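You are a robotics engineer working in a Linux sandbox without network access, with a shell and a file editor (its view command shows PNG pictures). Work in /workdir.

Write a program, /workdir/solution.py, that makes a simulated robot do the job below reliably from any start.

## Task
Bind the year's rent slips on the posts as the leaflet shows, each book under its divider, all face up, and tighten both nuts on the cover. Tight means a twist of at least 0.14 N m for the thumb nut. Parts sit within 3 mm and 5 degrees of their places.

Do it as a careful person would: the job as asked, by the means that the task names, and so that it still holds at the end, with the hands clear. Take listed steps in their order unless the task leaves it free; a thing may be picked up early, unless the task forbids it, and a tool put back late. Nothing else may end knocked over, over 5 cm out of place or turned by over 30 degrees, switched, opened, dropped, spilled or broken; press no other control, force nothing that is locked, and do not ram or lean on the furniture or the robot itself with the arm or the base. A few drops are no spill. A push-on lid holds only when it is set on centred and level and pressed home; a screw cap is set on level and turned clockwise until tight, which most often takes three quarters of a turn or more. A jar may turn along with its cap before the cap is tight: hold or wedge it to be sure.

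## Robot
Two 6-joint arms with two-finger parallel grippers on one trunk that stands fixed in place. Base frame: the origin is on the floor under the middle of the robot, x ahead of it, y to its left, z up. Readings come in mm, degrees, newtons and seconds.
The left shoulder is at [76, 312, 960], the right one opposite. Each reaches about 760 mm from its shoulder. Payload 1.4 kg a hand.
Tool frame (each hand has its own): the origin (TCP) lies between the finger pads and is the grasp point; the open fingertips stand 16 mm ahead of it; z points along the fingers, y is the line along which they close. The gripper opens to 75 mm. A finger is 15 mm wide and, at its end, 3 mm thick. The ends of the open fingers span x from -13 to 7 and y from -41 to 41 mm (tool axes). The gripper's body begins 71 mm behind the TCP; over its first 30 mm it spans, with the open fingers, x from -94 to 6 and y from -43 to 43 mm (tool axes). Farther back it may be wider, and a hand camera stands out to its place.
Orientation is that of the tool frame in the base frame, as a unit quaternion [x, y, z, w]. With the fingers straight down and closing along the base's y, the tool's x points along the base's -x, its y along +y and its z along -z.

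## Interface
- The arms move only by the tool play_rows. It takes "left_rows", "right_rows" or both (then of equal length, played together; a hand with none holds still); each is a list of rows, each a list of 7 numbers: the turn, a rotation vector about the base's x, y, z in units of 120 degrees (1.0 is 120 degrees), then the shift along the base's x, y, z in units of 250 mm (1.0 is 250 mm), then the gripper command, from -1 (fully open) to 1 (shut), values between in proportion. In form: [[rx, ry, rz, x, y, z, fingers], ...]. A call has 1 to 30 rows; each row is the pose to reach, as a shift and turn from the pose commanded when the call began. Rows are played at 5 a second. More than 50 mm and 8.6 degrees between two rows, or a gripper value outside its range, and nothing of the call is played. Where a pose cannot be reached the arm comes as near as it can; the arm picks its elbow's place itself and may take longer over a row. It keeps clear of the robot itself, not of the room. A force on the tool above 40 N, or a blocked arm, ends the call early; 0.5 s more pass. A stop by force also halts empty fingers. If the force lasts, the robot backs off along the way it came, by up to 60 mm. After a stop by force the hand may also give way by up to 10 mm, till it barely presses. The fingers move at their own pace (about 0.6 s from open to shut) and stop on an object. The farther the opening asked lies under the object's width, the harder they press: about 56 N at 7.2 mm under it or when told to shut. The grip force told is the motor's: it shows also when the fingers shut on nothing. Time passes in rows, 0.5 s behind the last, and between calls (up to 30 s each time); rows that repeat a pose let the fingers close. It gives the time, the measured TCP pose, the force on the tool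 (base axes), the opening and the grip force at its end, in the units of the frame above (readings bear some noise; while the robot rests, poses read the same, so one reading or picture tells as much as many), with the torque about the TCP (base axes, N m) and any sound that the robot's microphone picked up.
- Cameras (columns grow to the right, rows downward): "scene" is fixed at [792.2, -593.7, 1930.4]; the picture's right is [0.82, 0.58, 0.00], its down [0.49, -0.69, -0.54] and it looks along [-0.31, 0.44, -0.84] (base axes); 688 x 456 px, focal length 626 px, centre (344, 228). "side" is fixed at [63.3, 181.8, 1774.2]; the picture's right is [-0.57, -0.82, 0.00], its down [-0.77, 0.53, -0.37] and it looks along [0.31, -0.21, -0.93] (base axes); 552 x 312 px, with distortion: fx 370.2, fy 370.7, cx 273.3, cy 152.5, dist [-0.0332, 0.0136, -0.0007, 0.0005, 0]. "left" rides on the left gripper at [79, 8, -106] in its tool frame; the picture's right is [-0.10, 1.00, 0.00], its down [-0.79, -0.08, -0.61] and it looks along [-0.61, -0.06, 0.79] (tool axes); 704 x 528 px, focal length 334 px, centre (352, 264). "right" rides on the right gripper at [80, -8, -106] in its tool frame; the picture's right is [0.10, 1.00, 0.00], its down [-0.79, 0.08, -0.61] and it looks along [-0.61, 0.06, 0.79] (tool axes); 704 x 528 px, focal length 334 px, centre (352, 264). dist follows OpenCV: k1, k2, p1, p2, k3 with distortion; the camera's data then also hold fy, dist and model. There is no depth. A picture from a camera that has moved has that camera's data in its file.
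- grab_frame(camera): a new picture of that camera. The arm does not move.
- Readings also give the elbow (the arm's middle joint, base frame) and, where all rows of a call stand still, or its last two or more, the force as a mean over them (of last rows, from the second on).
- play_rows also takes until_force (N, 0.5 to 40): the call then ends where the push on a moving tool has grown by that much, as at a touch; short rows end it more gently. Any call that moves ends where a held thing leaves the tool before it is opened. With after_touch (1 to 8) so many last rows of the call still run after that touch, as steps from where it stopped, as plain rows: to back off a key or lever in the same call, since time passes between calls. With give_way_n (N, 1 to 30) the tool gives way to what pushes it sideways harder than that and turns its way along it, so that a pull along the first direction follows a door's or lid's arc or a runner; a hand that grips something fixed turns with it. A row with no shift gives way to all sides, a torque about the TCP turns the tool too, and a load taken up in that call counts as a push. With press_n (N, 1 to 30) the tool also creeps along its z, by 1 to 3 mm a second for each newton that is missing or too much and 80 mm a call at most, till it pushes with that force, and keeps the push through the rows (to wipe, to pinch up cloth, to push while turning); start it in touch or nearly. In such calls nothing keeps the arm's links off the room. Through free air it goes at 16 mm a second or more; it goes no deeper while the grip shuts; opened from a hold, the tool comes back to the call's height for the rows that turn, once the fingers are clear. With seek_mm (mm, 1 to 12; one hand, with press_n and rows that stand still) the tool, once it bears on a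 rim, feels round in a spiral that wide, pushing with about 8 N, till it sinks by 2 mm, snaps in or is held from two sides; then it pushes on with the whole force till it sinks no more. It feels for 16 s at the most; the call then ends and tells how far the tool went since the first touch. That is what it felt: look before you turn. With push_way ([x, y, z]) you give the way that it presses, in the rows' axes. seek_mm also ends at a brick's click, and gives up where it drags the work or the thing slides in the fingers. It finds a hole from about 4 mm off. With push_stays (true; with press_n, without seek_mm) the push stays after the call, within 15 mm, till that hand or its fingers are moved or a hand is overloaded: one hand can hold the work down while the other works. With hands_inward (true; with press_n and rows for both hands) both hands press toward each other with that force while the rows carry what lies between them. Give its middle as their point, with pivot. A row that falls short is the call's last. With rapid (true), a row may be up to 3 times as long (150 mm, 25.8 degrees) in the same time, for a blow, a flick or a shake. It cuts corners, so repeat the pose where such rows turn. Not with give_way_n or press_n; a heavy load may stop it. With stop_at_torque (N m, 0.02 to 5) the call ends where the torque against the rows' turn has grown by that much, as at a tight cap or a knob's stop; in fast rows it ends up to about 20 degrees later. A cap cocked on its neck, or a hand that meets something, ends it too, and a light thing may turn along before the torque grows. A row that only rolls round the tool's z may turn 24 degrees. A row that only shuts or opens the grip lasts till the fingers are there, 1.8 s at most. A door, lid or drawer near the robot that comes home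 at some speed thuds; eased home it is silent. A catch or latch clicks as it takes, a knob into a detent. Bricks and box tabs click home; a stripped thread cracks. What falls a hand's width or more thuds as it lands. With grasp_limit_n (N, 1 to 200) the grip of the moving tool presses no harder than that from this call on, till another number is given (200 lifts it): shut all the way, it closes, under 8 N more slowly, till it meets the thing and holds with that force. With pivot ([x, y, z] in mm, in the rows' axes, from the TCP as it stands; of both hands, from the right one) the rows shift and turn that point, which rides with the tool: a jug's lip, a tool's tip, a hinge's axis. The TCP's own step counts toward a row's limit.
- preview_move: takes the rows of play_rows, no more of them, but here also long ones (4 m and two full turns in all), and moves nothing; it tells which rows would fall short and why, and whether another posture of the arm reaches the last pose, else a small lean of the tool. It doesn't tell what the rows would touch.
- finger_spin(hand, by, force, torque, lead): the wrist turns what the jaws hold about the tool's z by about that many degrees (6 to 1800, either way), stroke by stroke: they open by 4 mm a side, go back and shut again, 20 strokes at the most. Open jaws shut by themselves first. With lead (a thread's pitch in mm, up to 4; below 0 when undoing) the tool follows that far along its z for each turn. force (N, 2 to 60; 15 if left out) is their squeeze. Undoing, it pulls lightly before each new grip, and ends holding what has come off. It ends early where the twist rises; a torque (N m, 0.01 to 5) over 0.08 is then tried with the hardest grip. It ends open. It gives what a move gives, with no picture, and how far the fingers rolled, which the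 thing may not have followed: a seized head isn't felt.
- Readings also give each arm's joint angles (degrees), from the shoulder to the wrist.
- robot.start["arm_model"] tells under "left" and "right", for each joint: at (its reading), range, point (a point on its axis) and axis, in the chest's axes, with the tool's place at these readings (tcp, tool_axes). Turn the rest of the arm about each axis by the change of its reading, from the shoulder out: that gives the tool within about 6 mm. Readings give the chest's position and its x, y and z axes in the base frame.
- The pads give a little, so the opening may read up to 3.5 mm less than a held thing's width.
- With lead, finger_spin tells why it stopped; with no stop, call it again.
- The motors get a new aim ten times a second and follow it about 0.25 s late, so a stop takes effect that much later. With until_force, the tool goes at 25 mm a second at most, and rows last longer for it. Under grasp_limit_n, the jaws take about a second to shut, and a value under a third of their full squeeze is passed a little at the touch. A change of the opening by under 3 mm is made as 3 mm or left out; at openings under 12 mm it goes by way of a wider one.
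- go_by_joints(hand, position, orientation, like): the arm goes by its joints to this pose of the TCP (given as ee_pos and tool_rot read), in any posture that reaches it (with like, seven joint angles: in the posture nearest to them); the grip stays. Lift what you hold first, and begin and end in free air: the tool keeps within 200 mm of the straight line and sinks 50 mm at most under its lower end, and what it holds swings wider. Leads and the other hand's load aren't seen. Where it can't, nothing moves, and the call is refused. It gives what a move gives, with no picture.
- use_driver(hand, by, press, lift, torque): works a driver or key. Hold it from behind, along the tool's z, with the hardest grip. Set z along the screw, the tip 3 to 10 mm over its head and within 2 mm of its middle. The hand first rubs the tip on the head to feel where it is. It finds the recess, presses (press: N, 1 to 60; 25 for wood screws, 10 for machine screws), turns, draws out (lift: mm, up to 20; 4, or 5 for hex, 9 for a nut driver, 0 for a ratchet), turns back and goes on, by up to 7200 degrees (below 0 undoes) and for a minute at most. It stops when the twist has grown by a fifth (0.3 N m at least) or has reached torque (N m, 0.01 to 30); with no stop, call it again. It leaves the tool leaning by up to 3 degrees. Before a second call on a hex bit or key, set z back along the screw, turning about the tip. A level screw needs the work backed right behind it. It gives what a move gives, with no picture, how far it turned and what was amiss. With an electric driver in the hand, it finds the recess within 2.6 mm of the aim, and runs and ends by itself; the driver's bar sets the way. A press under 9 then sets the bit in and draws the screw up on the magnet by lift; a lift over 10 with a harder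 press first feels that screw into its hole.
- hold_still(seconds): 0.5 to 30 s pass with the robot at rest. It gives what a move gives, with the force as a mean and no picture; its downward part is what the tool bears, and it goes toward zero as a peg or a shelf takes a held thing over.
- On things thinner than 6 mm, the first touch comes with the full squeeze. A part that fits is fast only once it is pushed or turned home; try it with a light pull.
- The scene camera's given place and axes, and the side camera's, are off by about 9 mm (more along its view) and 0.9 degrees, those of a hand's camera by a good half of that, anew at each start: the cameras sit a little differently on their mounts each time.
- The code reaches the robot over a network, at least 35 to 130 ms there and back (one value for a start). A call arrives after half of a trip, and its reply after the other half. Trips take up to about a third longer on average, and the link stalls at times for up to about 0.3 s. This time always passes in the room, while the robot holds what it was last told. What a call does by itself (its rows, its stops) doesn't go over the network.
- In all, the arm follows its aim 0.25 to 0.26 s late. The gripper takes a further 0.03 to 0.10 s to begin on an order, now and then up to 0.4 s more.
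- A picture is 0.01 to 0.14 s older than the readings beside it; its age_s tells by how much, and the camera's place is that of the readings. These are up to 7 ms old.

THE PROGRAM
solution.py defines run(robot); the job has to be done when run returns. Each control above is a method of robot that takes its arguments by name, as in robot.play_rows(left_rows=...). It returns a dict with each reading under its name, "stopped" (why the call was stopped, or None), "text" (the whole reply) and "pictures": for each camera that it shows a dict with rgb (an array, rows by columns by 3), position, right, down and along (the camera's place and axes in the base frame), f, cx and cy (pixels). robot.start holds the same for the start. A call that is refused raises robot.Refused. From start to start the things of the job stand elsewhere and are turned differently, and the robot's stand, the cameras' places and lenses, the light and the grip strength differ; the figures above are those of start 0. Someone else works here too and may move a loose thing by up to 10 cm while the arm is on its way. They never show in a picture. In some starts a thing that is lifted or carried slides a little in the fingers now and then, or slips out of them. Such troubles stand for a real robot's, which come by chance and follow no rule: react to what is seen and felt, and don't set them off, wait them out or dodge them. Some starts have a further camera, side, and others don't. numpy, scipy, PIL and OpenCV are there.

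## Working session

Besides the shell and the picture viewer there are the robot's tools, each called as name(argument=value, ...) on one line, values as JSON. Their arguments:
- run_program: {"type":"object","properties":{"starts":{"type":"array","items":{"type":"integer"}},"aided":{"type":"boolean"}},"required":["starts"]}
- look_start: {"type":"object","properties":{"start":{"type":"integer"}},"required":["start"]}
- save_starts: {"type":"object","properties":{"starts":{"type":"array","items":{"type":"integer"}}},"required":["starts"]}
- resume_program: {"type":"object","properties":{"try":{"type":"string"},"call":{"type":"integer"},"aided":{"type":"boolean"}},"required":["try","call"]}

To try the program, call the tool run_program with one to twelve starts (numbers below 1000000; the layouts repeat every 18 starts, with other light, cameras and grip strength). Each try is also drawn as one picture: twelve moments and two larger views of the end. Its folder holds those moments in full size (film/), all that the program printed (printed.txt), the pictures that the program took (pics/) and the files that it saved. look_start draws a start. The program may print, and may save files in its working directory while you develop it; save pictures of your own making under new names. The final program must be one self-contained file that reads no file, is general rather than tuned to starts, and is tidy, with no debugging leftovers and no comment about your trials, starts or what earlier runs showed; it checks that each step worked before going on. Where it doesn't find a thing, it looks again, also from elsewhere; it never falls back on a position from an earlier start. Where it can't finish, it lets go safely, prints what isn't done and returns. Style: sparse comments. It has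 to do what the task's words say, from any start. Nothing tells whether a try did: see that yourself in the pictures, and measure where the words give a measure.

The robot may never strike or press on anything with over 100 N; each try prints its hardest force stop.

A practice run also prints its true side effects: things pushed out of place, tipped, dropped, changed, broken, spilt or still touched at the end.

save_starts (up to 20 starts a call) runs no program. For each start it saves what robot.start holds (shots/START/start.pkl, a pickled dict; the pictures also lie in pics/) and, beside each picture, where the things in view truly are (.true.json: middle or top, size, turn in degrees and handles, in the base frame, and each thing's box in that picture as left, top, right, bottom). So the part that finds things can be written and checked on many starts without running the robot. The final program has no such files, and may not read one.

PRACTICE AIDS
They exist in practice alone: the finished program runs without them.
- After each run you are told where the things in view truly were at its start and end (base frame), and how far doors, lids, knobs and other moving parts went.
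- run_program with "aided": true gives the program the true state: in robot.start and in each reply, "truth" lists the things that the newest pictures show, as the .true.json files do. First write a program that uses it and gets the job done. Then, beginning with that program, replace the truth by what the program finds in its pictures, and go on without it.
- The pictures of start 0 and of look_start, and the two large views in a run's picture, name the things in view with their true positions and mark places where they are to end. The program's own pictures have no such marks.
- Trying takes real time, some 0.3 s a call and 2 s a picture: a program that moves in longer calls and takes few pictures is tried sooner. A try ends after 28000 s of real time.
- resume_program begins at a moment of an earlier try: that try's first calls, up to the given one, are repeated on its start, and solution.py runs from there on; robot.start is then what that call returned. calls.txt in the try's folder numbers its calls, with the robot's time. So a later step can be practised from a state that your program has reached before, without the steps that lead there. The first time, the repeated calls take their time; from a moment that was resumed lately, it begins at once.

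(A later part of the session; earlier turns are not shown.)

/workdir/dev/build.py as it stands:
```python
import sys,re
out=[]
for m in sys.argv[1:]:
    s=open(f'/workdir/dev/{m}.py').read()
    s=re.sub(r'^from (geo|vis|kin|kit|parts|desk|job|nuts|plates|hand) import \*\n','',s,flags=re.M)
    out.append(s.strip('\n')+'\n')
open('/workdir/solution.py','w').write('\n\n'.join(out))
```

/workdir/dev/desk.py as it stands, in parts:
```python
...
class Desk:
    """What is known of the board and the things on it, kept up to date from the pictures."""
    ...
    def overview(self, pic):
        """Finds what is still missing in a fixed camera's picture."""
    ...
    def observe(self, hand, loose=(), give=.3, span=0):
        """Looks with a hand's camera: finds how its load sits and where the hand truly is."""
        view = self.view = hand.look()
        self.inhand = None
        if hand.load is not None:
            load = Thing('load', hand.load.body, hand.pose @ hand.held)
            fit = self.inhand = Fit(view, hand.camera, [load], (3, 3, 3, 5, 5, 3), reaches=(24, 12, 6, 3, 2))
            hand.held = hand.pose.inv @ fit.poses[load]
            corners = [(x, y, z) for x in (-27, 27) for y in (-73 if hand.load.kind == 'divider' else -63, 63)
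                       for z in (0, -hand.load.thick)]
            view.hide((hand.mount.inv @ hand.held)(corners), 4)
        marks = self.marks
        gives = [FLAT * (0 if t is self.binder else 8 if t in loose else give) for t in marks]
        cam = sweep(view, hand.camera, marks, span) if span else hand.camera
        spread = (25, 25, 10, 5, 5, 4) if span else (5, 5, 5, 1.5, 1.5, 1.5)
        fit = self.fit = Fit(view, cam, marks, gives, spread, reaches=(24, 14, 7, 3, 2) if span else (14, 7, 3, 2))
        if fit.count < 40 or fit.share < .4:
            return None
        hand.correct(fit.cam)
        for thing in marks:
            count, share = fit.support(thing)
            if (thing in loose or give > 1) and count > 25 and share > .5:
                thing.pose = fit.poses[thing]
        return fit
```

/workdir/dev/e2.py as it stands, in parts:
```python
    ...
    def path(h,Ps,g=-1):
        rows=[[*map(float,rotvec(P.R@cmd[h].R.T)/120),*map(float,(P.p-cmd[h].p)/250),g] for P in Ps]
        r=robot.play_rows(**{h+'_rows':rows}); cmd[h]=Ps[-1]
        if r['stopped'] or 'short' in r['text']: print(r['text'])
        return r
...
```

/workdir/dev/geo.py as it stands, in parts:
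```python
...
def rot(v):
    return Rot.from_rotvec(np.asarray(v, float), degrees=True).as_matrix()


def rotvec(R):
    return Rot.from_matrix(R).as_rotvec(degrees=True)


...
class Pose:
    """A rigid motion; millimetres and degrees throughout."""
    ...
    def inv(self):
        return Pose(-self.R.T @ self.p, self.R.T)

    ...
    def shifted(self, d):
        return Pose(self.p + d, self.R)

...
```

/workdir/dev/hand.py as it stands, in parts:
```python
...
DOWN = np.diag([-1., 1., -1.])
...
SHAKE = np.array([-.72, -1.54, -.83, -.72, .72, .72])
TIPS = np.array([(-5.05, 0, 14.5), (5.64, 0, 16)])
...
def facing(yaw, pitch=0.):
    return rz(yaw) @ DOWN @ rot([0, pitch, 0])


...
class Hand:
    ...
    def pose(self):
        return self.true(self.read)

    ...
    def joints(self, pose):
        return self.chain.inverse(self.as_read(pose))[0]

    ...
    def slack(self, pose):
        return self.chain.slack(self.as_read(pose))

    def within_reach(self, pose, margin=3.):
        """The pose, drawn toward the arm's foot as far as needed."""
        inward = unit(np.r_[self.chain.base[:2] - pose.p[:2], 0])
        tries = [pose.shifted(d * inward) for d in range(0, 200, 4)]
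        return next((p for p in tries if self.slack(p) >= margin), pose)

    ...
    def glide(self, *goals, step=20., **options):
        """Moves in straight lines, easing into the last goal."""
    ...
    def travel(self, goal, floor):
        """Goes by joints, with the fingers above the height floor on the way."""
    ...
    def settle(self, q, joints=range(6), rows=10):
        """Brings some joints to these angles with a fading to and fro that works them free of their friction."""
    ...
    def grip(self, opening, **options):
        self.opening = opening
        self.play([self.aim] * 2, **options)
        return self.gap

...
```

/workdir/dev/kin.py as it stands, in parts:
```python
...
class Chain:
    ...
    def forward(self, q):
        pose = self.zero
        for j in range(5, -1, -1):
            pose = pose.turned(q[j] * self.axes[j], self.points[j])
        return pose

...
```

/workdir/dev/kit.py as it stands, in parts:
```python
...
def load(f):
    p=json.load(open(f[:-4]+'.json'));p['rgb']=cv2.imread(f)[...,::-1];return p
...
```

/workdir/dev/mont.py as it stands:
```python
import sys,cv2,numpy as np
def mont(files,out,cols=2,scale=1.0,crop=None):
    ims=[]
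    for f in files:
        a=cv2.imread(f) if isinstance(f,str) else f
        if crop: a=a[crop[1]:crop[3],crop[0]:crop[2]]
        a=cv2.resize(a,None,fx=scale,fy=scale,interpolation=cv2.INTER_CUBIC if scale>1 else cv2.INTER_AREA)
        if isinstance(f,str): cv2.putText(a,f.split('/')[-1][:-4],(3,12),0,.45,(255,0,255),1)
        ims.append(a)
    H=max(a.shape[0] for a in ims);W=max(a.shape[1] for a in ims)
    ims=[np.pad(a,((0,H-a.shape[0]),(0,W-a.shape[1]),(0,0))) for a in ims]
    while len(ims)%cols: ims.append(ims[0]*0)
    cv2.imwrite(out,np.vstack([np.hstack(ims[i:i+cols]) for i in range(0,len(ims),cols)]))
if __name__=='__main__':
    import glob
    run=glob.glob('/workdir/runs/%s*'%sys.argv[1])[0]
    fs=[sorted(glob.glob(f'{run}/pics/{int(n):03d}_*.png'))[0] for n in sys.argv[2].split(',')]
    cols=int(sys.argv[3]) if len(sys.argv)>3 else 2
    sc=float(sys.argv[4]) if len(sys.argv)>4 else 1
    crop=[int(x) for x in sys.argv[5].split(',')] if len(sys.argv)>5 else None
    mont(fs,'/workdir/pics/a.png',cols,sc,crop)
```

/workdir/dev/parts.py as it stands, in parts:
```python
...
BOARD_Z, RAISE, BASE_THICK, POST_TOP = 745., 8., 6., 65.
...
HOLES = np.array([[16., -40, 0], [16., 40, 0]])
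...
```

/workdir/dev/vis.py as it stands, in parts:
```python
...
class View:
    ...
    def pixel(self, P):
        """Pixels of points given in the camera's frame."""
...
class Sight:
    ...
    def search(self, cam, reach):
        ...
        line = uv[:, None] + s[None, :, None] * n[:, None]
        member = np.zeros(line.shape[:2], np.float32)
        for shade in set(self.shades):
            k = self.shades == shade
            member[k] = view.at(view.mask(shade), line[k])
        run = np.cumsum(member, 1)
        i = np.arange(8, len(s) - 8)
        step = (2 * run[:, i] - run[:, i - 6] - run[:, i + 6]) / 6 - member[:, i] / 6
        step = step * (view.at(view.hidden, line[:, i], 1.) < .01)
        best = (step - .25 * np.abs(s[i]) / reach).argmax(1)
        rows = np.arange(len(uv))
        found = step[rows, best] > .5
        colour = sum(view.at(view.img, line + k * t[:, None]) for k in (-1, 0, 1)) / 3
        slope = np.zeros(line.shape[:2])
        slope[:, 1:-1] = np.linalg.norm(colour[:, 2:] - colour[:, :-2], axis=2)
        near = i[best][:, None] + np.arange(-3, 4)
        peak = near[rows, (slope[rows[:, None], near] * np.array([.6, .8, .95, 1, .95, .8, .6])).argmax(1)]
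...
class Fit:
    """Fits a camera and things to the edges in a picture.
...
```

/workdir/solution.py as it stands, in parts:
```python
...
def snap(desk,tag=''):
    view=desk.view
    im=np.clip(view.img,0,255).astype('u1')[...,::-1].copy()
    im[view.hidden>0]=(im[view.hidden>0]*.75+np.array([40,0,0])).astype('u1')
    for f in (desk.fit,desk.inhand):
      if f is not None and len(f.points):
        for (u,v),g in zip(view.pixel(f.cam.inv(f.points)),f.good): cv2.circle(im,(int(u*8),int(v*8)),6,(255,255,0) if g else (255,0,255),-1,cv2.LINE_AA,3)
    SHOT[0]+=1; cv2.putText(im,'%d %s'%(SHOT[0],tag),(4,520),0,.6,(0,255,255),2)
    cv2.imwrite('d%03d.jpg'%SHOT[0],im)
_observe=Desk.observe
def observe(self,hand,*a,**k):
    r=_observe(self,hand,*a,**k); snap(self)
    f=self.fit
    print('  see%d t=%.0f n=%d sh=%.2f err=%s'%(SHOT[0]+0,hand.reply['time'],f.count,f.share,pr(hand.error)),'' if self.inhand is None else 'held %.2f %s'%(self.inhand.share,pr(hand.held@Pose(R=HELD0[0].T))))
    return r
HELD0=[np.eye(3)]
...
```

View /workdir/pics/a.png

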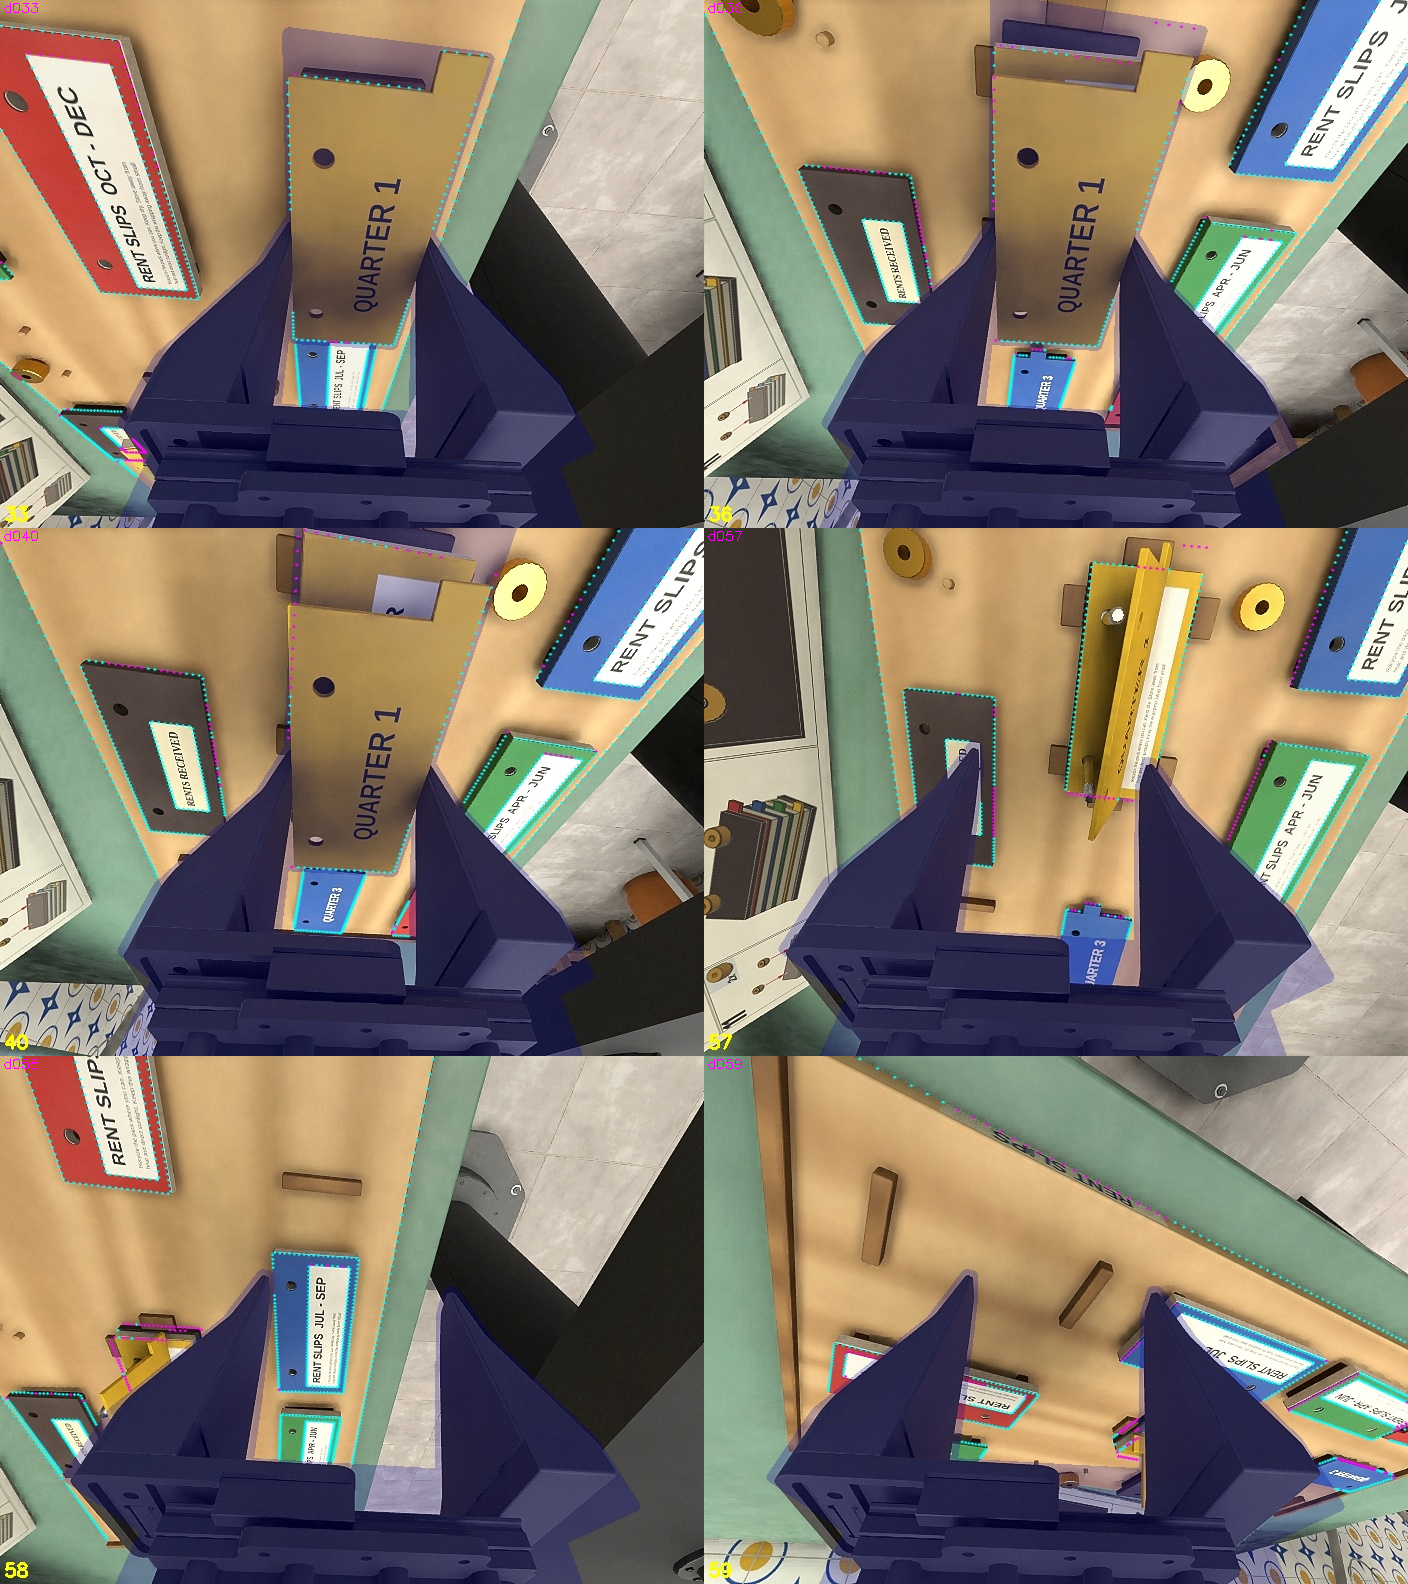

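```bash
cd /workdir; cat > dev/dbg.py <<'E'
import pickle,sys,io,glob
np.set_printoptions(precision=1,suppress=True,linewidth=200,sign=' ')
SHOT=[0]; CALLS=[0]; HELD0=[np.eye(3)]; QUIET=[False]
def pr(p): return '%s%s'%(p.p,rotvec(p.R))
class Proxy:
    def __init__(self,robot): self._r=robot; self.start=robot.start; self.Refused=robot.Refused
    def __getattr__(self,n):
        f=getattr(self._r,n)
        def g(**k): CALLS[0]+=1; return f(**k)
        return g
class _P(pickle.Pickler):
    def persistent_id(self,o):
        if isinstance(o,Proxy): return 'robot'
        if isinstance(o,(View,Fit)): return 'none'
        if isinstance(o,type) and globals().get(o.__name__) is o and o.__module__==__name__: return 'class:'+o.__name__
def save(obj,name):
    with open(name+'.pkl','wb') as f: _P(f).dump((CALLS[0],obj))
    print('SAVED',name,CALLS[0])
def restore(robot,run,name):
    class U(pickle.Unpickler):
        def persistent_load(self,i): return robot if i=='robot' else None if i=='none' else globals()[i[6:]]
    CALLS[0],obj=U(open(glob.glob('/workdir/runs/%s*/%s.pkl'%(run,name))[0],'rb')).load()
    return obj
def snap(desk,tag=''):
    view=desk.view
    im=np.clip(view.img,0,255).astype('u1')[...,::-1].copy()
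    im[view.hidden>0]=(im[view.hidden>0]*.85+np.array([25,0,0])).astype('u1')
    for f in (desk.fit,desk.inhand):
      if f is not None and len(f.points):
        for (u,v),g in zip(view.pixel(f.cam.inv(f.points)),f.good): cv2.circle(im,(int(u*8),int(v*8)),6,(255,255,0) if g else (255,0,255),-1,cv2.LINE_AA,3)
    SHOT[0]=CALLS[0]; cv2.putText(im,'%d %s'%(SHOT[0],tag),(4,520),0,.6,(0,255,255),2)
    cv2.imwrite('d%03d.jpg'%SHOT[0],im)
_observe=Desk.observe
def observe(self,hand,*a,**k):
    r=_observe(self,hand,*a,**k); snap(self)
    f=self.fit
    with open('state%03d.pkl'%CALLS[0],'wb') as o: _P(o).dump((CALLS[0],self))
    if not QUIET[0]: print('  see%d n=%d sh=%.2f err=%s'%(SHOT[0]+0,f.count,f.share,pr(hand.error)),'' if self.inhand is None else 'held %.2f %s'%(self.inhand.share,pr(hand.held@Pose(R=HELD0[0].T))))
    return r
Desk.observe=observe
E
python3 - <<'E'
s=open('/workdir/dev/vis.py').read()
s=s.replace("""        step = step * (view.at""","""        if reach <= 3:
            step = np.maximum(step, .6 * (run[:, i - 2] - run[:, i - 6]) / 4 * (np.abs(s[i]) < .1))
        step = step * (view.at""")
open('/workdir/dev/vis.py','w').write(s)
s=open('/workdir/dev/desk.py').read()
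s=s.replace("""            fit = self.inhand = Fit(view, hand.camera, [load], (3, 3, 3, 5, 5, 3), reaches=(24, 12, 6, 3, 2))
""","""            fit = self.inhand = max((Fit(view, hand.camera, [load], (3, 3, 3, 5, 5, 3), reaches=reaches)
                                     for reaches in ((3, 2, 2), (7, 3, 2), (24, 12, 6, 3, 2))), key=lambda f: f.count)
""")
open('/workdir/dev/desk.py','w').write(s)
E
cat > dev/e4.py <<'E'
def grasp(flip,pitch,lean,along,depth):
    R=rot([0,-lean,0])@facing(flip,pitch); tips=TIPS@R.T
    return Pose([-tips[:,0].mean(),along-tips[:,1].mean(),-depth-tips[:,2].min()],R)
def run(robot):
    robot=Proxy(robot); QUIET[0]=True
    d=Desk(robot); d.overview(robot.start['pictures']['scene']); L,R=d.hands
    for h in d.hands: h.travel(Pose([260,460*(1 if h is L else -1),950],DOWN),900)
    B=d.binder.pose
    h=L;h.travel(h.within_reach(B@Pose([0,0,170],facing(-90,0))),900); d.observe(h,give=8,span=12); d.observe(h,give=2)
    plate=d.plates[0]
    opts=[grasp(f,p,0,0,7) for p in(-5,-10,0,-15,5,-20,10,-25,-30) for f in(90,-90)]
    g=[g for g in opts if min(h.slack(plate.pose@g),h.slack(B@Pose([0,0,75])@g),h.slack(B@g))>4][0]; HELD0[0]=g.inv.R
    h.travel(h.within_reach((plate.pose@g).shifted([0,0,70])),870); d.observe(h,[plate],span=6)
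    h.glide((plate.pose@g).shifted([0,0,16])); h.settle(h.joints((plate.pose@g).shifted([0,0,16]))); d.observe(h,[plate])
    h.glide(plate.pose@g,step=5); d.observe(h,[plate])
    h.grip(0,grasp_limit_n=20); h.load,h.held=plate,h.pose.inv@plate.pose
    h.glide(h.pose.shifted([0,0,30]),step=8); d.observe(h)
    top=lambda z:B@Pose([0,0,POST_TOP-BASE_THICK+plate.thick+z])
    h.travel(h.within_reach(top(35)@h.held.inv),850); d.observe(h,span=3)
    save((d,h,plate,g),'above')
    J=lambda:np.delete(h.reply[h.name+'_joint angles'],2)
    q0=h.q; h.settle(q0); h.settle(q0); print('q0',q0,'J',J(),'mine',h.q)
    for j in range(6):
        h.settle(q0); a=J(); m=h.q
        for s in(2,-2):
            h.run([q0+np.eye(6)[j]*s*x for x in np.linspace(0,1,5)[1:]]); print(j,s,(J()-a),(h.q-m))
E
python3 dev/build.py geo kin vis parts hand desk dbg e4
```

```text
(no output)
```

run_program(starts=[6])

```text
start 6: the program ran to its end; ended at 67 s after 37 calls; force stops 0; side effects: rent book0 is still touched; picture: runs/008_start6/film.png
truly, at the start (base frame, mm): yellow slip book middle [537.0, 175.0, 757.0], turned -88.0 degrees; yellow divider middle [321.0, -300.0, 754.0], turned -91.0 degrees; green slip book middle [321.0, 19.0, 757.0], turned -92.0 degrees; green divider middle [537.0, -300.0, 754.0], turned -88.0 degrees; blue slip book middle [321.0, -139.0, 757.0], turned -89.0 degrees; blue divider middle [429.0, 170.0, 754.0], turned -92.0 degrees; red slip book middle [429.0, -295.0, 757.0], turned -91.0 degrees; red divider middle [321.0, 170.0, 754.0], turned -89.0 degrees; binder cover middle [541.0, 10.0, 755.0], turned -90.0 degrees; thumb nut middle [377.0, -112.0, 751.0], turned -21.0 degrees; thumb nut middle [560.0,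 -121.0, 751.0], turned -173.0 degrees; post binder middle [437.0, -60.0, 777.0], turned -90.0 degrees; binder work board middle [429.0, -60.0, 741.0], turned -90.0 degrees
truly, at the end (base frame, mm): yellow slip book middle [433.0, -64.0, 848.0], turned -92.0 degrees; yellow divider middle [321.0, -300.0, 754.0], turned -91.0 degrees; green slip book middle [321.0, 19.0, 757.0], turned -92.0 degrees; green divider middle [537.0, -300.0, 754.0], turned -88.0 degrees; blue slip book middle [321.0, -139.0, 757.0], turned -89.0 degrees; blue divider middle [429.0, 170.0, 754.0], turned -92.0 degrees; red slip book middle [429.0, -295.0, 757.0], turned -91.0 degrees; red divider middle [321.0, 170.0, 754.0], turned -89.0 degrees; binder cover middle [541.0, 10.0, 755.0], turned -90.0 degrees; thumb nut middle [377.0, -112.0, 751.0], turned -21.0 degrees; thumb nut middle [560.0, -121.0, 751.0], turned -173.0 degrees; post binder middle [437.0, -60.0, 777.0], turned -90.0 degrees; binder work board middle [429.0, -60.0, 741.0], turned -90.0 degrees; rent binder leaflet middle [741.0, 21.0, 863.0], turned -99.0 degrees
SAVED above 17
q0 [ 43.   62.2  37.5  71.2  77.3 -45. ] J [ 43.1  62.4  37.2  71.4  77.3 -45. ] mine [ 43.1  62.6  36.9  71.6  77.3 -45. ]
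0 2 [ 1.8 -0.1  1.3 -1.   0.   0. ] [ 1.7 -0.   1.2 -0.8 -0.1 -0.2]
0 -2 [-1.5  0.1  1.  -0.9  0.  -0.1] [-1.6  0.2  0.8 -0.7 -0.  -0.2]
1 2 [ 0.   1.2  0.  -0.1  0.   0. ] [-0.   1.   0.2 -0.3  0.  -0.1]
1 -2 [ 0.  -0.7 -1.   0.4  0.   0. ] [-0.  -0.9 -0.7  0.2  0.1  0. ]
2 2 [ 0.   0.   0.9  0.4  0.   0. ] [-0.  -0.1  1.1  0.4  0.  -0.1]
2 -2 [ 0.   0.6 -3.8  1.5 -0.1  0. ] [ 0.1  1.  -4.5  2.   0.1  0.1]
3 2 [ 0.1  0.2 -0.5  2.1  0.  -0.1] [ 0.   0.3 -0.7  2.2  0.1 -0. ]
3 -2 [ 0.1  0.2 -0.5 -1.4  0.   0. ] [ 0.1  0.1 -0.4 -1.5  0.1  0.1]
4 2 [ 0.   0.2 -1.5  1.1  1.6 -0.1] [ 0.   0.2 -1.4  1.1  1.6 -0.2]
4 -2 [-0.1  0.2 -1.2  1.  -1.3  0. ] [-0.1  0.2 -1.2  1.  -1.4 -0.1]
5 2 [-0.3  0.   0.6 -0.9  0.   1.8] [-0.2  0.2  0.3 -0.7 -0.1  1.8]
5 -2 [-0.1  0.1  0.1 -0.5  0.1 -1.4] [-0.   0.5 -0.7  0.  -0.  -1.3]
```

```bash
cd /workdir; cat > dev/e4.py <<'E'
def run(robot):
    robot=Proxy(robot); QUIET[0]=True
    d,h,plate,g=restore(robot,'008','above')
    np.set_printoptions(precision=2)
    J=lambda:np.delete(h.reply[h.name+'_joint angles'],2)
    q0=h.q; h.settle(q0); h.settle(q0); print('q0',q0,'J',J(),'mine',h.q)
    def shake(q,n=10): h.run([q+SHAKE*a*(-1)**i for i,a in enumerate(np.linspace(1,0,n))])
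    for k in range(6):
        shake(q0); a=J(); print('shake',a-q0,h.read.p-h.chain.forward(q0).p,end=' ')
        h.run([q0]*4); print('hold',J()-a,end=' ')
        h.run([q0+np.eye(6)[5]*x for x in (.5,1,1.5,2)]); print('roll',J()-a)
    for k in range(4):
        shake(q0,20); a=J(); print('shake20',a-q0,h.read.p-h.chain.forward(q0).p)
    for k in range(12):
        h.run([q0+np.array([0,-1,2,-1,0,0])*.25*(k+1)]); print(.25*(k+1),J()-a)
E
python3 dev/build.py geo kin vis parts hand desk dbg e4
```

```text
(no output)
```

resume_program(try="008_start6", call=17)

```text
start 6: the program ran to its end; ended at 94 s after 36 calls; force stops 0; side effects: rent book0 is still touched; picture: runs/009_start6/film.png
truly, at the start (base frame, mm): yellow slip book middle [537.0, 175.0, 757.0], turned -88.0 degrees; yellow divider middle [321.0, -300.0, 754.0], turned -91.0 degrees; green slip book middle [321.0, 19.0, 757.0], turned -92.0 degrees; green divider middle [537.0, -300.0, 754.0], turned -88.0 degrees; blue slip book middle [321.0, -139.0, 757.0], turned -89.0 degrees; blue divider middle [429.0, 170.0, 754.0], turned -92.0 degrees; red slip book middle [429.0, -295.0, 757.0], turned -91.0 degrees; red divider middle [321.0, 170.0, 754.0], turned -89.0 degrees; binder cover middle [541.0, 10.0, 755.0], turned -90.0 degrees; thumb nut middle [377.0, -112.0, 751.0], turned -21.0 degrees; thumb nut middle [560.0, -121.0, 751.0], turned -173.0 degrees; post binder middle [437.0, -60.0, 777.0], turned -90.0 degrees; binder work board middle [429.0, -60.0, 741.0], turned -90.0 degrees
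truly, at the end (base frame, mm): yellow slip book middle [425.0, -58.0, 835.0], turned -90.0 degrees; yellow divider middle [321.0, -300.0, 754.0], turned -91.0 degrees; green slip book middle [321.0, 19.0, 757.0], turned -92.0 degrees; green divider middle [537.0, -300.0, 754.0], turned -88.0 degrees; blue slip book middle [321.0, -139.0, 757.0], turned -89.0 degrees; blue divider middle [429.0, 170.0, 754.0], turned -92.0 degrees; red slip book middle [429.0, -295.0, 757.0], turned -91.0 degrees; red divider middle [321.0, 170.0, 754.0], turned -89.0 degrees; binder cover middle [541.0, 10.0, 755.0], turned -90.0 degrees; thumb nut middle [377.0, -112.0, 751.0], turned -21.0 degrees; thumb nut middle [560.0, -121.0, 751.0], turned -173.0 degrees; post binder middle [437.0, -60.0, 777.0], turned -90.0 degrees; binder work board middle [429.0, -60.0, 741.0], turned -90.0 degrees; rent binder leaflet middle [741.0, 21.0, 863.0], turned -99.0 degrees
q0 [ 42.99  62.18  37.46  71.2   77.34 -45.03] J [ 43.1  62.4  37.1  71.4  77.3 -44.9] mine [ 43.14  62.28  37.23  71.34  77.41 -44.95]
shake [ 0.01  0.12  0.34 -0.3  -0.14 -0.07] [-1.07 -0.27 -2.8 ] hold [-0.1  0.1  0.1  0.1  0.   0. ] roll [ 0.   0.2 -0.2  0.3  0.1  1.6]
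shake [ 0.01  0.02  0.44 -0.2  -0.04  0.03] [-0.87  0.83 -2.1 ] hold [ 0.  0.  0.  0.  0.  0.] roll [ 0.   0.   0.   0.   0.   1.5]
shake [ 0.01  0.02 -0.66  0.6  -0.04  0.03] [-0.47 -0.17  2.5 ] hold [ 0.   0.   0.1  0.   0.   0. ] roll [-0.1  0.1  0.  -0.1  0.   1.6]
shake [ 0.01 -0.08  0.34 -0.1  -0.04 -0.07] [-0.77  0.73 -0.6 ] hold [ 0.  0.  0.  0.  0.  0.] roll [ 0.   0.1 -0.5  0.4  0.1  1.6]
shake [ 0.01  0.22 -0.86  0.5  -0.14 -0.07] [ 0.33 -0.47  2.3 ] hold [ 0.  0.  0.  0.  0.  0.] roll [ 0.   0.   0.2  0.   0.   1.5]
shake [ 0.01 -0.08  0.64 -0.3  -0.14 -0.07] [-1.17  0.43 -1.9 ] hold [-0.1  0.  -0.1  0.1  0.   0. ] roll [ 0.  -0.1 -0.4  0.   0.   1.8]
shake20 [-0.09  0.02  0.84 -0.6  -0.14 -0.07] [-0.67  1.43 -4.5 ]
shake20 [ 0.01  0.42  0.24 -0.2  -0.04 -0.07] [-0.77  0.93 -5.  ]
shake20 [ 0.01  0.32 -1.36  0.9  -0.04 -0.07] [ 0.23 -0.57  3.4 ]
shake20 [ 0.01  0.12 -0.86  0.5  -0.04  0.03] [ 0.23 -0.57  2.7 ]
0.25 [ 0.  0.  0.  0.  0.  0.]
0.5 [ 0.  0.  0.  0.  0.  0.]
0.75 [ 0.  -0.2  1.2 -0.4  0.   0. ]
1.0 [ 0.  -0.2  1.7 -0.6  0.   0. ]
1.25 [ 0.  -0.2  1.7 -0.6  0.   0. ]
1.5 [ 0.1 -0.4  3.1 -1.3  0.   0. ]
1.75 [ 0.1 -0.4  3.1 -1.3  0.   0. ]
2.0 [ 0.1 -0.4  3.1 -1.3  0.   0. ]
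2.25 [ 0.  -0.8  4.3 -1.9  0.   0. ]
2.5 [-0.1 -1.1  4.9 -2.2  0.   0. ]
2.75 [ 0.  -1.4  5.5 -2.6  0.   0. ]
3.0 [ 0.  -1.4  5.5 -2.6  0.   0. ]
```

```bash
cd /workdir; cat runs/009*/printed.txt
```

```text
q0 [ 42.99  62.18  37.46  71.2   77.34 -45.03] J [ 43.1  62.4  37.1  71.4  77.3 -44.9] mine [ 43.14  62.28  37.23  71.34  77.41 -44.95]
shake [ 0.01  0.12  0.34 -0.3  -0.14 -0.07] [-1.07 -0.27 -2.8 ] hold [-0.1  0.1  0.1  0.1  0.   0. ] roll [ 0.   0.2 -0.2  0.3  0.1  1.6]
shake [ 0.01  0.02  0.44 -0.2  -0.04  0.03] [-0.87  0.83 -2.1 ] hold [ 0.  0.  0.  0.  0.  0.] roll [ 0.   0.   0.   0.   0.   1.5]
shake [ 0.01  0.02 -0.66  0.6  -0.04  0.03] [-0.47 -0.17  2.5 ] hold [ 0.   0.   0.1  0.   0.   0. ] roll [-0.1  0.1  0.  -0.1  0.   1.6]
shake [ 0.01 -0.08  0.34 -0.1  -0.04 -0.07] [-0.77  0.73 -0.6 ] hold [ 0.  0.  0.  0.  0.  0.] roll [ 0.   0.1 -0.5  0.4  0.1  1.6]
shake [ 0.01  0.22 -0.86  0.5  -0.14 -0.07] [ 0.33 -0.47  2.3 ] hold [ 0.  0.  0.  0.  0.  0.] roll [ 0.   0.   0.2  0.   0.   1.5]
shake [ 0.01 -0.08  0.64 -0.3  -0.14 -0.07] [-1.17  0.43 -1.9 ] hold [-0.1  0.  -0.1  0.1  0.   0. ] roll [ 0.  -0.1 -0.4  0.   0.   1.8]
shake20 [-0.09  0.02  0.84 -0.6  -0.14 -0.07] [-0.67  1.43 -4.5 ]
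shake20 [ 0.01  0.42  0.24 -0.2  -0.04 -0.07] [-0.77  0.93 -5.  ]
shake20 [ 0.01  0.32 -1.36  0.9  -0.04 -0.07] [ 0.23 -0.57  3.4 ]
shake20 [ 0.01  0.12 -0.86  0.5  -0.04  0.03] [ 0.23 -0.57  2.7 ]
0.25 [ 0.  0.  0.  0.  0.  0.]
0.5 [ 0.  0.  0.  0.  0.  0.]
0.75 [ 0.  -0.2  1.2 -0.4  0.   0. ]
1.0 [ 0.  -0.2  1.7 -0.6  0.   0. ]
1.25 [ 0.  -0.2  1.7 -0.6  0.   0. ]
1.5 [ 0.1 -0.4  3.1 -1.3  0.   0. ]
1.75 [ 0.1 -0.4  3.1 -1.3  0.   0. ]
2.0 [ 0.1 -0.4  3.1 -1.3  0.   0. ]
2.25 [ 0.  -0.8  4.3 -1.9  0.   0. ]
2.5 [-0.1 -1.1  4.9 -2.2  0.   0. ]
2.75 [ 0.  -1.4  5.5 -2.6  0.   0. ]
3.0 [ 0.  -1.4  5.5 -2.6  0.   0. ]
```

```bash
cd /workdir; python3 - <<'E'
import sys; sys.path.insert(0,'dev')
from mont import mont
import cv2,glob
a=cv2.imread('runs/004_start6/pics/084_right.png')[0:270,260:380]
b=cv2.imread('runs/004_start6/pics/017_left.png')[0:270,330:450]
fs=sorted(glob.glob('runs/007_start6/pics/*_left.png'))
c=cv2.imread(fs[26])[100:370,330:450]
d=cv2.imread(fs[27])[40:310,350:470]
print(fs[26],fs[27])
mont([a,b,c,d],'pics/a.png',4,3.3)
E
```

```text
runs/007_start6/pics/067_left.png runs/007_start6/pics/071_left.png
```

View /workdir/pics/a.png

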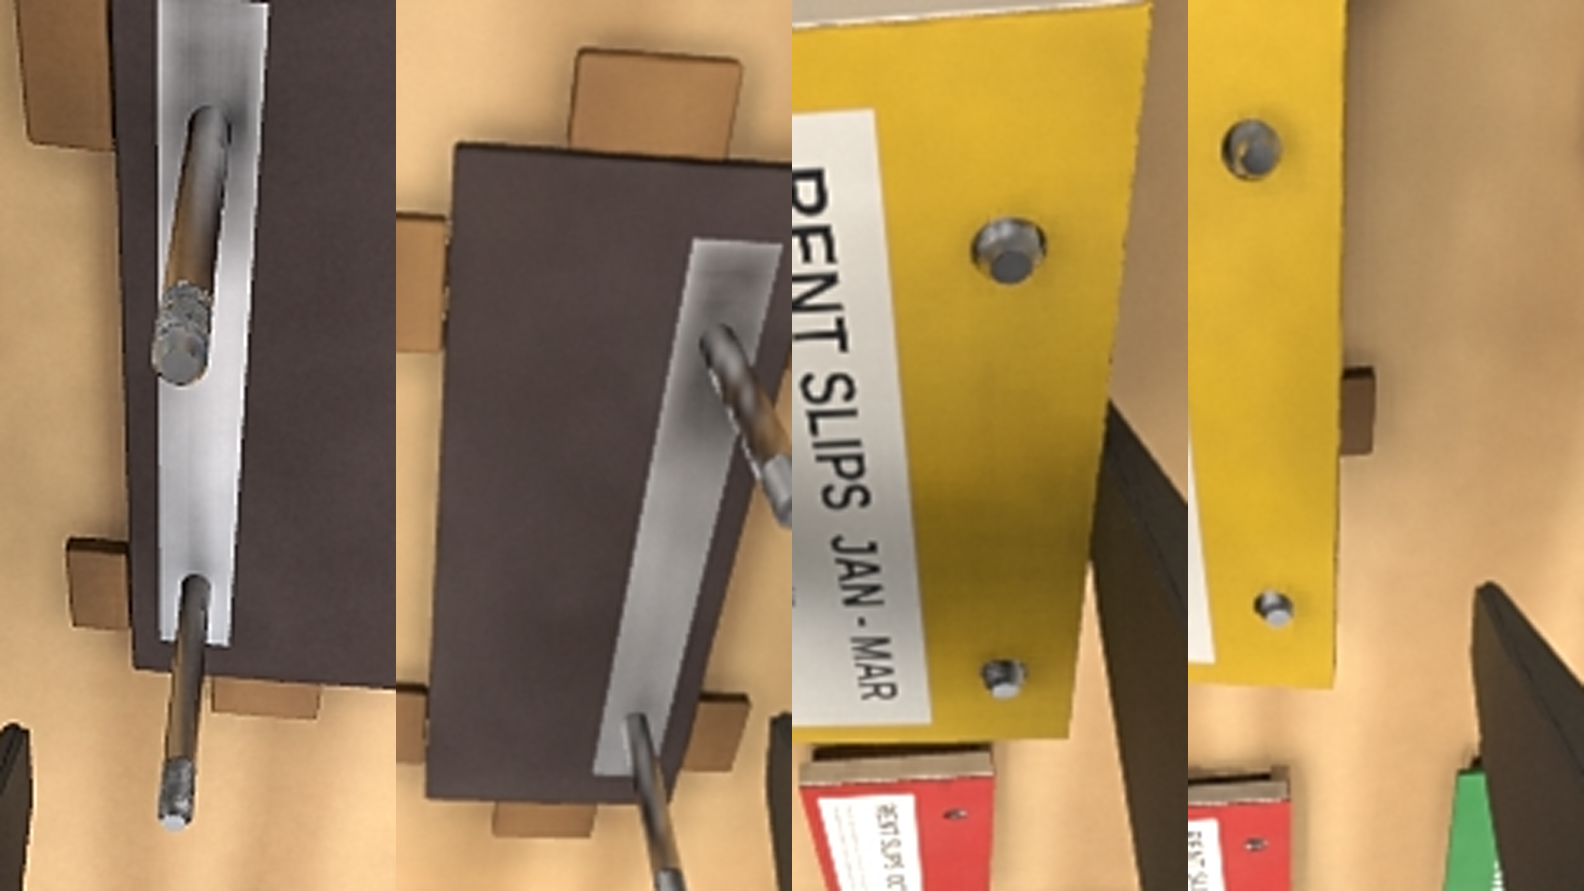

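```bash
cd /workdir; cat > dev/e4.py <<'E'
def run(robot):
    robot=Proxy(robot); QUIET[0]=True
    d,h,plate,g=restore(robot,'008','above'); B=d.binder.pose
    np.set_printoptions(precision=1)
    top=lambda z,x=0,y=0:B@Pose([x,y,POST_TOP-BASE_THICK+plate.thick+z])
    def where(tag):
        d.observe(h); P=top(0).inv@h.pose@h.held; e=P(HOLES)-HOLES
        print('%-8s'%tag,CALLS[0],e.ravel(),rotvec(P.R),'F',np.array(h.reply[h.name+'_wrist_force']),'held',rotvec(h.held.R@HELD0[0].T)); return e
    def shaken(goals,amp=.6):
        n=len(goals); h.run([h.joints(p@h.held.inv)+SHAKE*amp*(-1)**i for i,p in enumerate(goals)]+[h.joints(goals[-1]@h.held.inv)])
    HELD0[0]=g.inv.R
    for trial in range(3):
        h.glide(top(9)@h.held.inv,step=6); where('hover')
        for k in range(3):
            h.settle(h.joints(top(6)@h.held.inv)); e=where('settled')
            if np.abs(e[:,:2]).max()<.7: break
        shaken([top(z) for z in np.linspace(6,-6,12)]); e=where('in')
        if trial==0:
            for x,y in((5,0),(-5,0),(0,5),(0,-5)): h.settle(h.joints(top(-6,x,y)@h.held.inv)); where('%d,%d'%(x,y))
            h.settle(h.joints(top(-6)@h.held.inv)); where('mid')
        for z0,z1 in((-6,-16),(-16,-26),(-26,-40)):
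            shaken([top(z) for z in np.linspace(z0,z1,12)],(.6,1,.4)[trial]); e=where('to %d'%z1)
        if trial==0 and e[0,2]<-25:
            for x,y in((5,0),(-5,0),(0,5),(0,-5)): h.settle(h.joints(top(-40,x,y)@h.held.inv)); where('%d,%d'%(x,y))
        shaken([top(z) for z in np.linspace(e[0,2],12,20)]); e=where('out')
E
python3 dev/build.py geo kin vis parts hand desk dbg e4
```

```text
(no output)
```

resume_program(try="008_start6", call=17)

```text
start 6: the program ran to its end; ended at 125 s after 62 calls; force stops 0; side effects: rent back is still touched; rent book0 is still touched; picture: runs/010_start6/film.png
truly, at the start (base frame, mm): yellow slip book middle [537.0, 175.0, 757.0], turned -88.0 degrees; yellow divider middle [321.0, -300.0, 754.0], turned -91.0 degrees; green slip book middle [321.0, 19.0, 757.0], turned -92.0 degrees; green divider middle [537.0, -300.0, 754.0], turned -88.0 degrees; blue slip book middle [321.0, -139.0, 757.0], turned -89.0 degrees; blue divider middle [429.0, 170.0, 754.0], turned -92.0 degrees; red slip book middle [429.0, -295.0, 757.0], turned -91.0 degrees; red divider middle [321.0, 170.0, 754.0], turned -89.0 degrees; binder cover middle [541.0, 10.0, 755.0], turned -90.0 degrees; thumb nut middle [377.0, -112.0, 751.0], turned -21.0 degrees; thumb nut middle [560.0, -121.0, 751.0], turned -173.0 degrees; post binder middle [437.0, -60.0, 777.0], turned -90.0 degrees; binder work board middle [429.0, -60.0, 741.0], turned -90.0 degrees
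truly, at the end (base frame, mm): yellow slip book middle [426.0, -58.0, 781.0], turned -90.0 degrees; yellow divider middle [321.0, -300.0, 754.0], turned -91.0 degrees; green slip book middle [321.0, 19.0, 757.0], turned -92.0 degrees; green divider middle [537.0, -300.0, 754.0], turned -88.0 degrees; blue slip book middle [321.0, -139.0, 757.0], turned -89.0 degrees; blue divider middle [429.0, 170.0, 754.0], turned -92.0 degrees; red slip book middle [429.0, -295.0, 757.0], turned -91.0 degrees; red divider middle [321.0, 170.0, 754.0], turned -89.0 degrees; binder cover middle [541.0, 10.0, 755.0], turned -90.0 degrees; thumb nut middle [377.0, -112.0, 751.0], turned -21.0 degrees; thumb nut middle [560.0, -121.0, 751.0], turned -173.0 degrees; post binder middle [440.0, -61.0, 780.0], turned -90.0 degrees; binder work board middle [429.0, -60.0, 741.0], turned -90.0 degrees; rent binder leaflet middle [741.0, 21.0, 863.0], turned -99.0 degrees
  41 [ 2.5 -5.4  0.4  2.7 -5.4  0.2] [-0.1 -4.6 -0.2] F [-1.7  0.7 13.7] held [-8.6  6.8  2.8]
out      43 [-4.4  2.4  1.1 -3.9  2.4  1.4] [ 0.2 -0.9 -0.4] F [-7.3  5.   0.3] held [-11.4   6.1   3.7]
hover    45 [-6.2  4.7  1.2 -6.1  4.7  1.1] [-0.1  1.  -0.1] F [ 2.3 -3.   0.7] held [-11.3   5.9   3.7]
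settled  47 [-5.9  5.7  0.8 -5.8  5.7  0.7] [-0.1 -1.3 -0.1] F [ 3.3 -4.1  3.1] held [-13.4   5.8   4.4]
settled  49 [-11.    8.2   0.4 -10.    8.2   0.1] [-0.3 -5.8 -0.7] F [-2.1  2.8  0.4] held [-19.9   4.5   7.1]
settled  51 [-24.5  11.7 -30.4 -22.   11.5 -25.4] [ 3.6 -2.7 -1.9] F [ 1.6 -2.1 -1.3] held [-21.6   9.2   7.7]
in       53 [-14.1  10.5 -26.  -14.6  10.5 -28.6] [-1.9 -1.1  0.3] F [-0.7  1.3 -0.1] held [-21.4   8.4   7.6]
to -16   55 [-15.2   9.2 -32.5 -15.    9.2 -34.7] [-1.6 -1.2 -0.1] F [ 0.9 -0.4  1.3] held [-21.2   8.3   7.5]
to -26   57 [-16.   11.7 -32.1 -16.1  11.7 -34.2] [-1.4 -1.4  0.1] F [-4.5  3.   3.3] held [-21.4   8.3   7.6]
   STOP None time: 91.2
left_ee_pos: [416.7, -44.2, 783.9]
left_tool_rot: [0.644, 0.709, -0.287, 0.004]
left_wrist_force: [0.9, 0.5, 7.6]
left_torque: [0.09, -0.27, 0.08]
left_finger_gap: 51.9
left_gripper_force: 16.0
left_joint angles: [36.6, 82.9, 0.0, 16.2, 84.1, 56.7, -48.9]
left_elbow: [286.1, 131.9, 993.0]
to -40   59 [-14.1  11.3 -32.3 -14.5  11.3 -34.2] [-1.3 -1.4  0.3] F [ 0.9  0.5  7.6] held [-21.5   8.3   7.7]
out      61 [-22.9  12.1 -26.5 -20.9  12.  -28.7] [-1.6 -2.1 -1.4] F [ 4.9 -3.3 -0.8] held [-21.8   8.2   7.8]
hover    63 [-22.6  11.9 -25.5 -21.   11.8 -27.8] [-1.6 -2.  -1.2] F [-2.  -0.1 -1.9] held [-21.5   8.3   7.7]
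settled  65 [-21.3  13.1 -25.3 -19.8  13.1 -27.3] [-1.5 -1.8 -1. ] F [-4.7  2.9 -0.4] held [-21.6   8.3   7.8]
settled  67 [-14.5  10.1 -27.5 -14.6  10.  -30.5] [-2.2 -2.6  0.1] F [-3.8  2.5  1.4] held [-21.5   8.1   7.6]
settled  69 [-13.6   5.6 -30.  -13.8   5.5 -34.4] [-3.2 -2.9  0.2] F [ 4.7 -3.1  2.3] held [-21.5   7.9   7.6]
in       71 [-14.3   4.6 -31.3 -14.7   4.5 -35.8] [-3.2 -2.3  0.4] F [ 2.1 -2.6  5.3] held [-21.4   7.7   7.7]
to -16   73 [-14.3   4.2 -31.4 -14.9   4.1 -36.3] [-3.5 -2.1  0.5] F [ 1.  -1.7  7.6] held [-21.4   7.4   7.5]
to -26   75 [-14.2   4.3 -31.2 -14.9   4.2 -36.4] [-3.7 -1.8  0.5] F [-0.9  1.6  8.8] held [-21.5   7.    7.6]
to -40   77 [-14.1   4.4 -31.2 -14.8   4.2 -36.3] [-3.7 -1.6  0.6] F [-3.5  3.4 14.3] held [-21.5   6.8   7.6]
out      79 [-12.1   3.  -28.6 -12.7   2.7 -35.3] [-4.8 -3.7  0.6] F [-8.8  5.7  1.3] held [-21.4   6.7   7.6]
```

```bash
cd /workdir; cat runs/010*/printed.txt | head -22
```

```text
hover    19 [-0.5 -4.  11.   0.2 -4.  10.1] [-0.6 -0.4 -0.5] F [ 2.8 -3.1  1. ] held [-0.4 -0.   0.1]
settled  21 [ 0.8  1.1  4.8  0.7  1.1  5.1] [ 0.2  0.1  0.1] F [ 2.  -2.2 -0.4] held [-0.3 -0.1  0.1]
settled  23 [-0.6  0.7  2.1 -0.5  0.7  1.7] [-0.3  0.1 -0.1] F [ 2.3 -1.2 -1.1] held [-0.5 -0.5  0.2]
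in       25 [ 2.5 -3.7  0.9  2.6 -3.7  0.8] [-0.1 -1.5 -0.1] F [ 3.7 -3.5  1.3] held [-1.2  0.2  0.4]
5,0      27 [ 5.6 -1.8  1.   5.8 -1.8  0.9] [-0.1 -1.4 -0.2] F [ 3.4 -2.6  0.9] held [-1.9  0.6  0.6]
-5,0     29 [ 3.4 -0.6  0.9  2.9 -0.6  0.8] [-0.  -2.   0.3] F [ 3.7 -2.1  3.5] held [-2.3  1.2  0.7]
0,5      31 [ 1.1  1.1  0.8  1.7  1.1  0.7] [-0.1 -1.1 -0.4] F [ 3.  -3.4  5. ] held [-2.4  1.6  0.8]
0,-5     33 [ 2.8 -4.3  0.7  2.2 -4.3  0.6] [-0.1 -1.5  0.5] F [ 5.9 -4.3  3.6] held [-3.6  2.   1. ]
mid      35 [ 1.5 -4.   0.6  1.9 -4.   0.5] [-0.  -1.3 -0.3] F [-3.8  2.5  4.5] held [-3.8  2.7  1.1]
to -16   37 [ 1.2 -4.3  0.4  1.7 -4.3  0.3] [-0.1 -1.8 -0.3] F [ 0.  -0.9  8. ] held [-4.7  3.4  1.4]
to -26   39 [ 2.  -4.8  0.2  2.3 -4.8 -0.1] [-0.2 -1.2 -0.2] F [-1.5  2.2 11.2] held [-5.   4.9  1.7]
to -40   41 [ 2.5 -5.4  0.4  2.7 -5.4  0.2] [-0.1 -4.6 -0.2] F [-1.7  0.7 13.7] held [-8.6  6.8  2.8]
out      43 [-4.4  2.4  1.1 -3.9  2.4  1.4] [ 0.2 -0.9 -0.4] F [-7.3  5.   0.3] held [-11.4   6.1   3.7]
hover    45 [-6.2  4.7  1.2 -6.1  4.7  1.1] [-0.1  1.  -0.1] F [ 2.3 -3.   0.7] held [-11.3   5.9   3.7]
settled  47 [-5.9  5.7  0.8 -5.8  5.7  0.7] [-0.1 -1.3 -0.1] F [ 3.3 -4.1  3.1] held [-13.4   5.8   4.4]
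settled  49 [-11.    8.2   0.4 -10.    8.2   0.1] [-0.3 -5.8 -0.7] F [-2.1  2.8  0.4] held [-19.9   4.5   7.1]
settled  51 [-24.5  11.7 -30.4 -22.   11.5 -25.4] [ 3.6 -2.7 -1.9] F [ 1.6 -2.1 -1.3] held [-21.6   9.2   7.7]
in       53 [-14.1  10.5 -26.  -14.6  10.5 -28.6] [-1.9 -1.1  0.3] F [-0.7  1.3 -0.1] held [-21.4   8.4   7.6]
to -16   55 [-15.2   9.2 -32.5 -15.    9.2 -34.7] [-1.6 -1.2 -0.1] F [ 0.9 -0.4  1.3] held [-21.2   8.3   7.5]
to -26   57 [-16.   11.7 -32.1 -16.1  11.7 -34.2] [-1.4 -1.4  0.1] F [-4.5  3.   3.3] held [-21.4   8.3   7.6]
   STOP None time: 91.2
left_ee_pos: [416.7, -44.2, 783.9]
```

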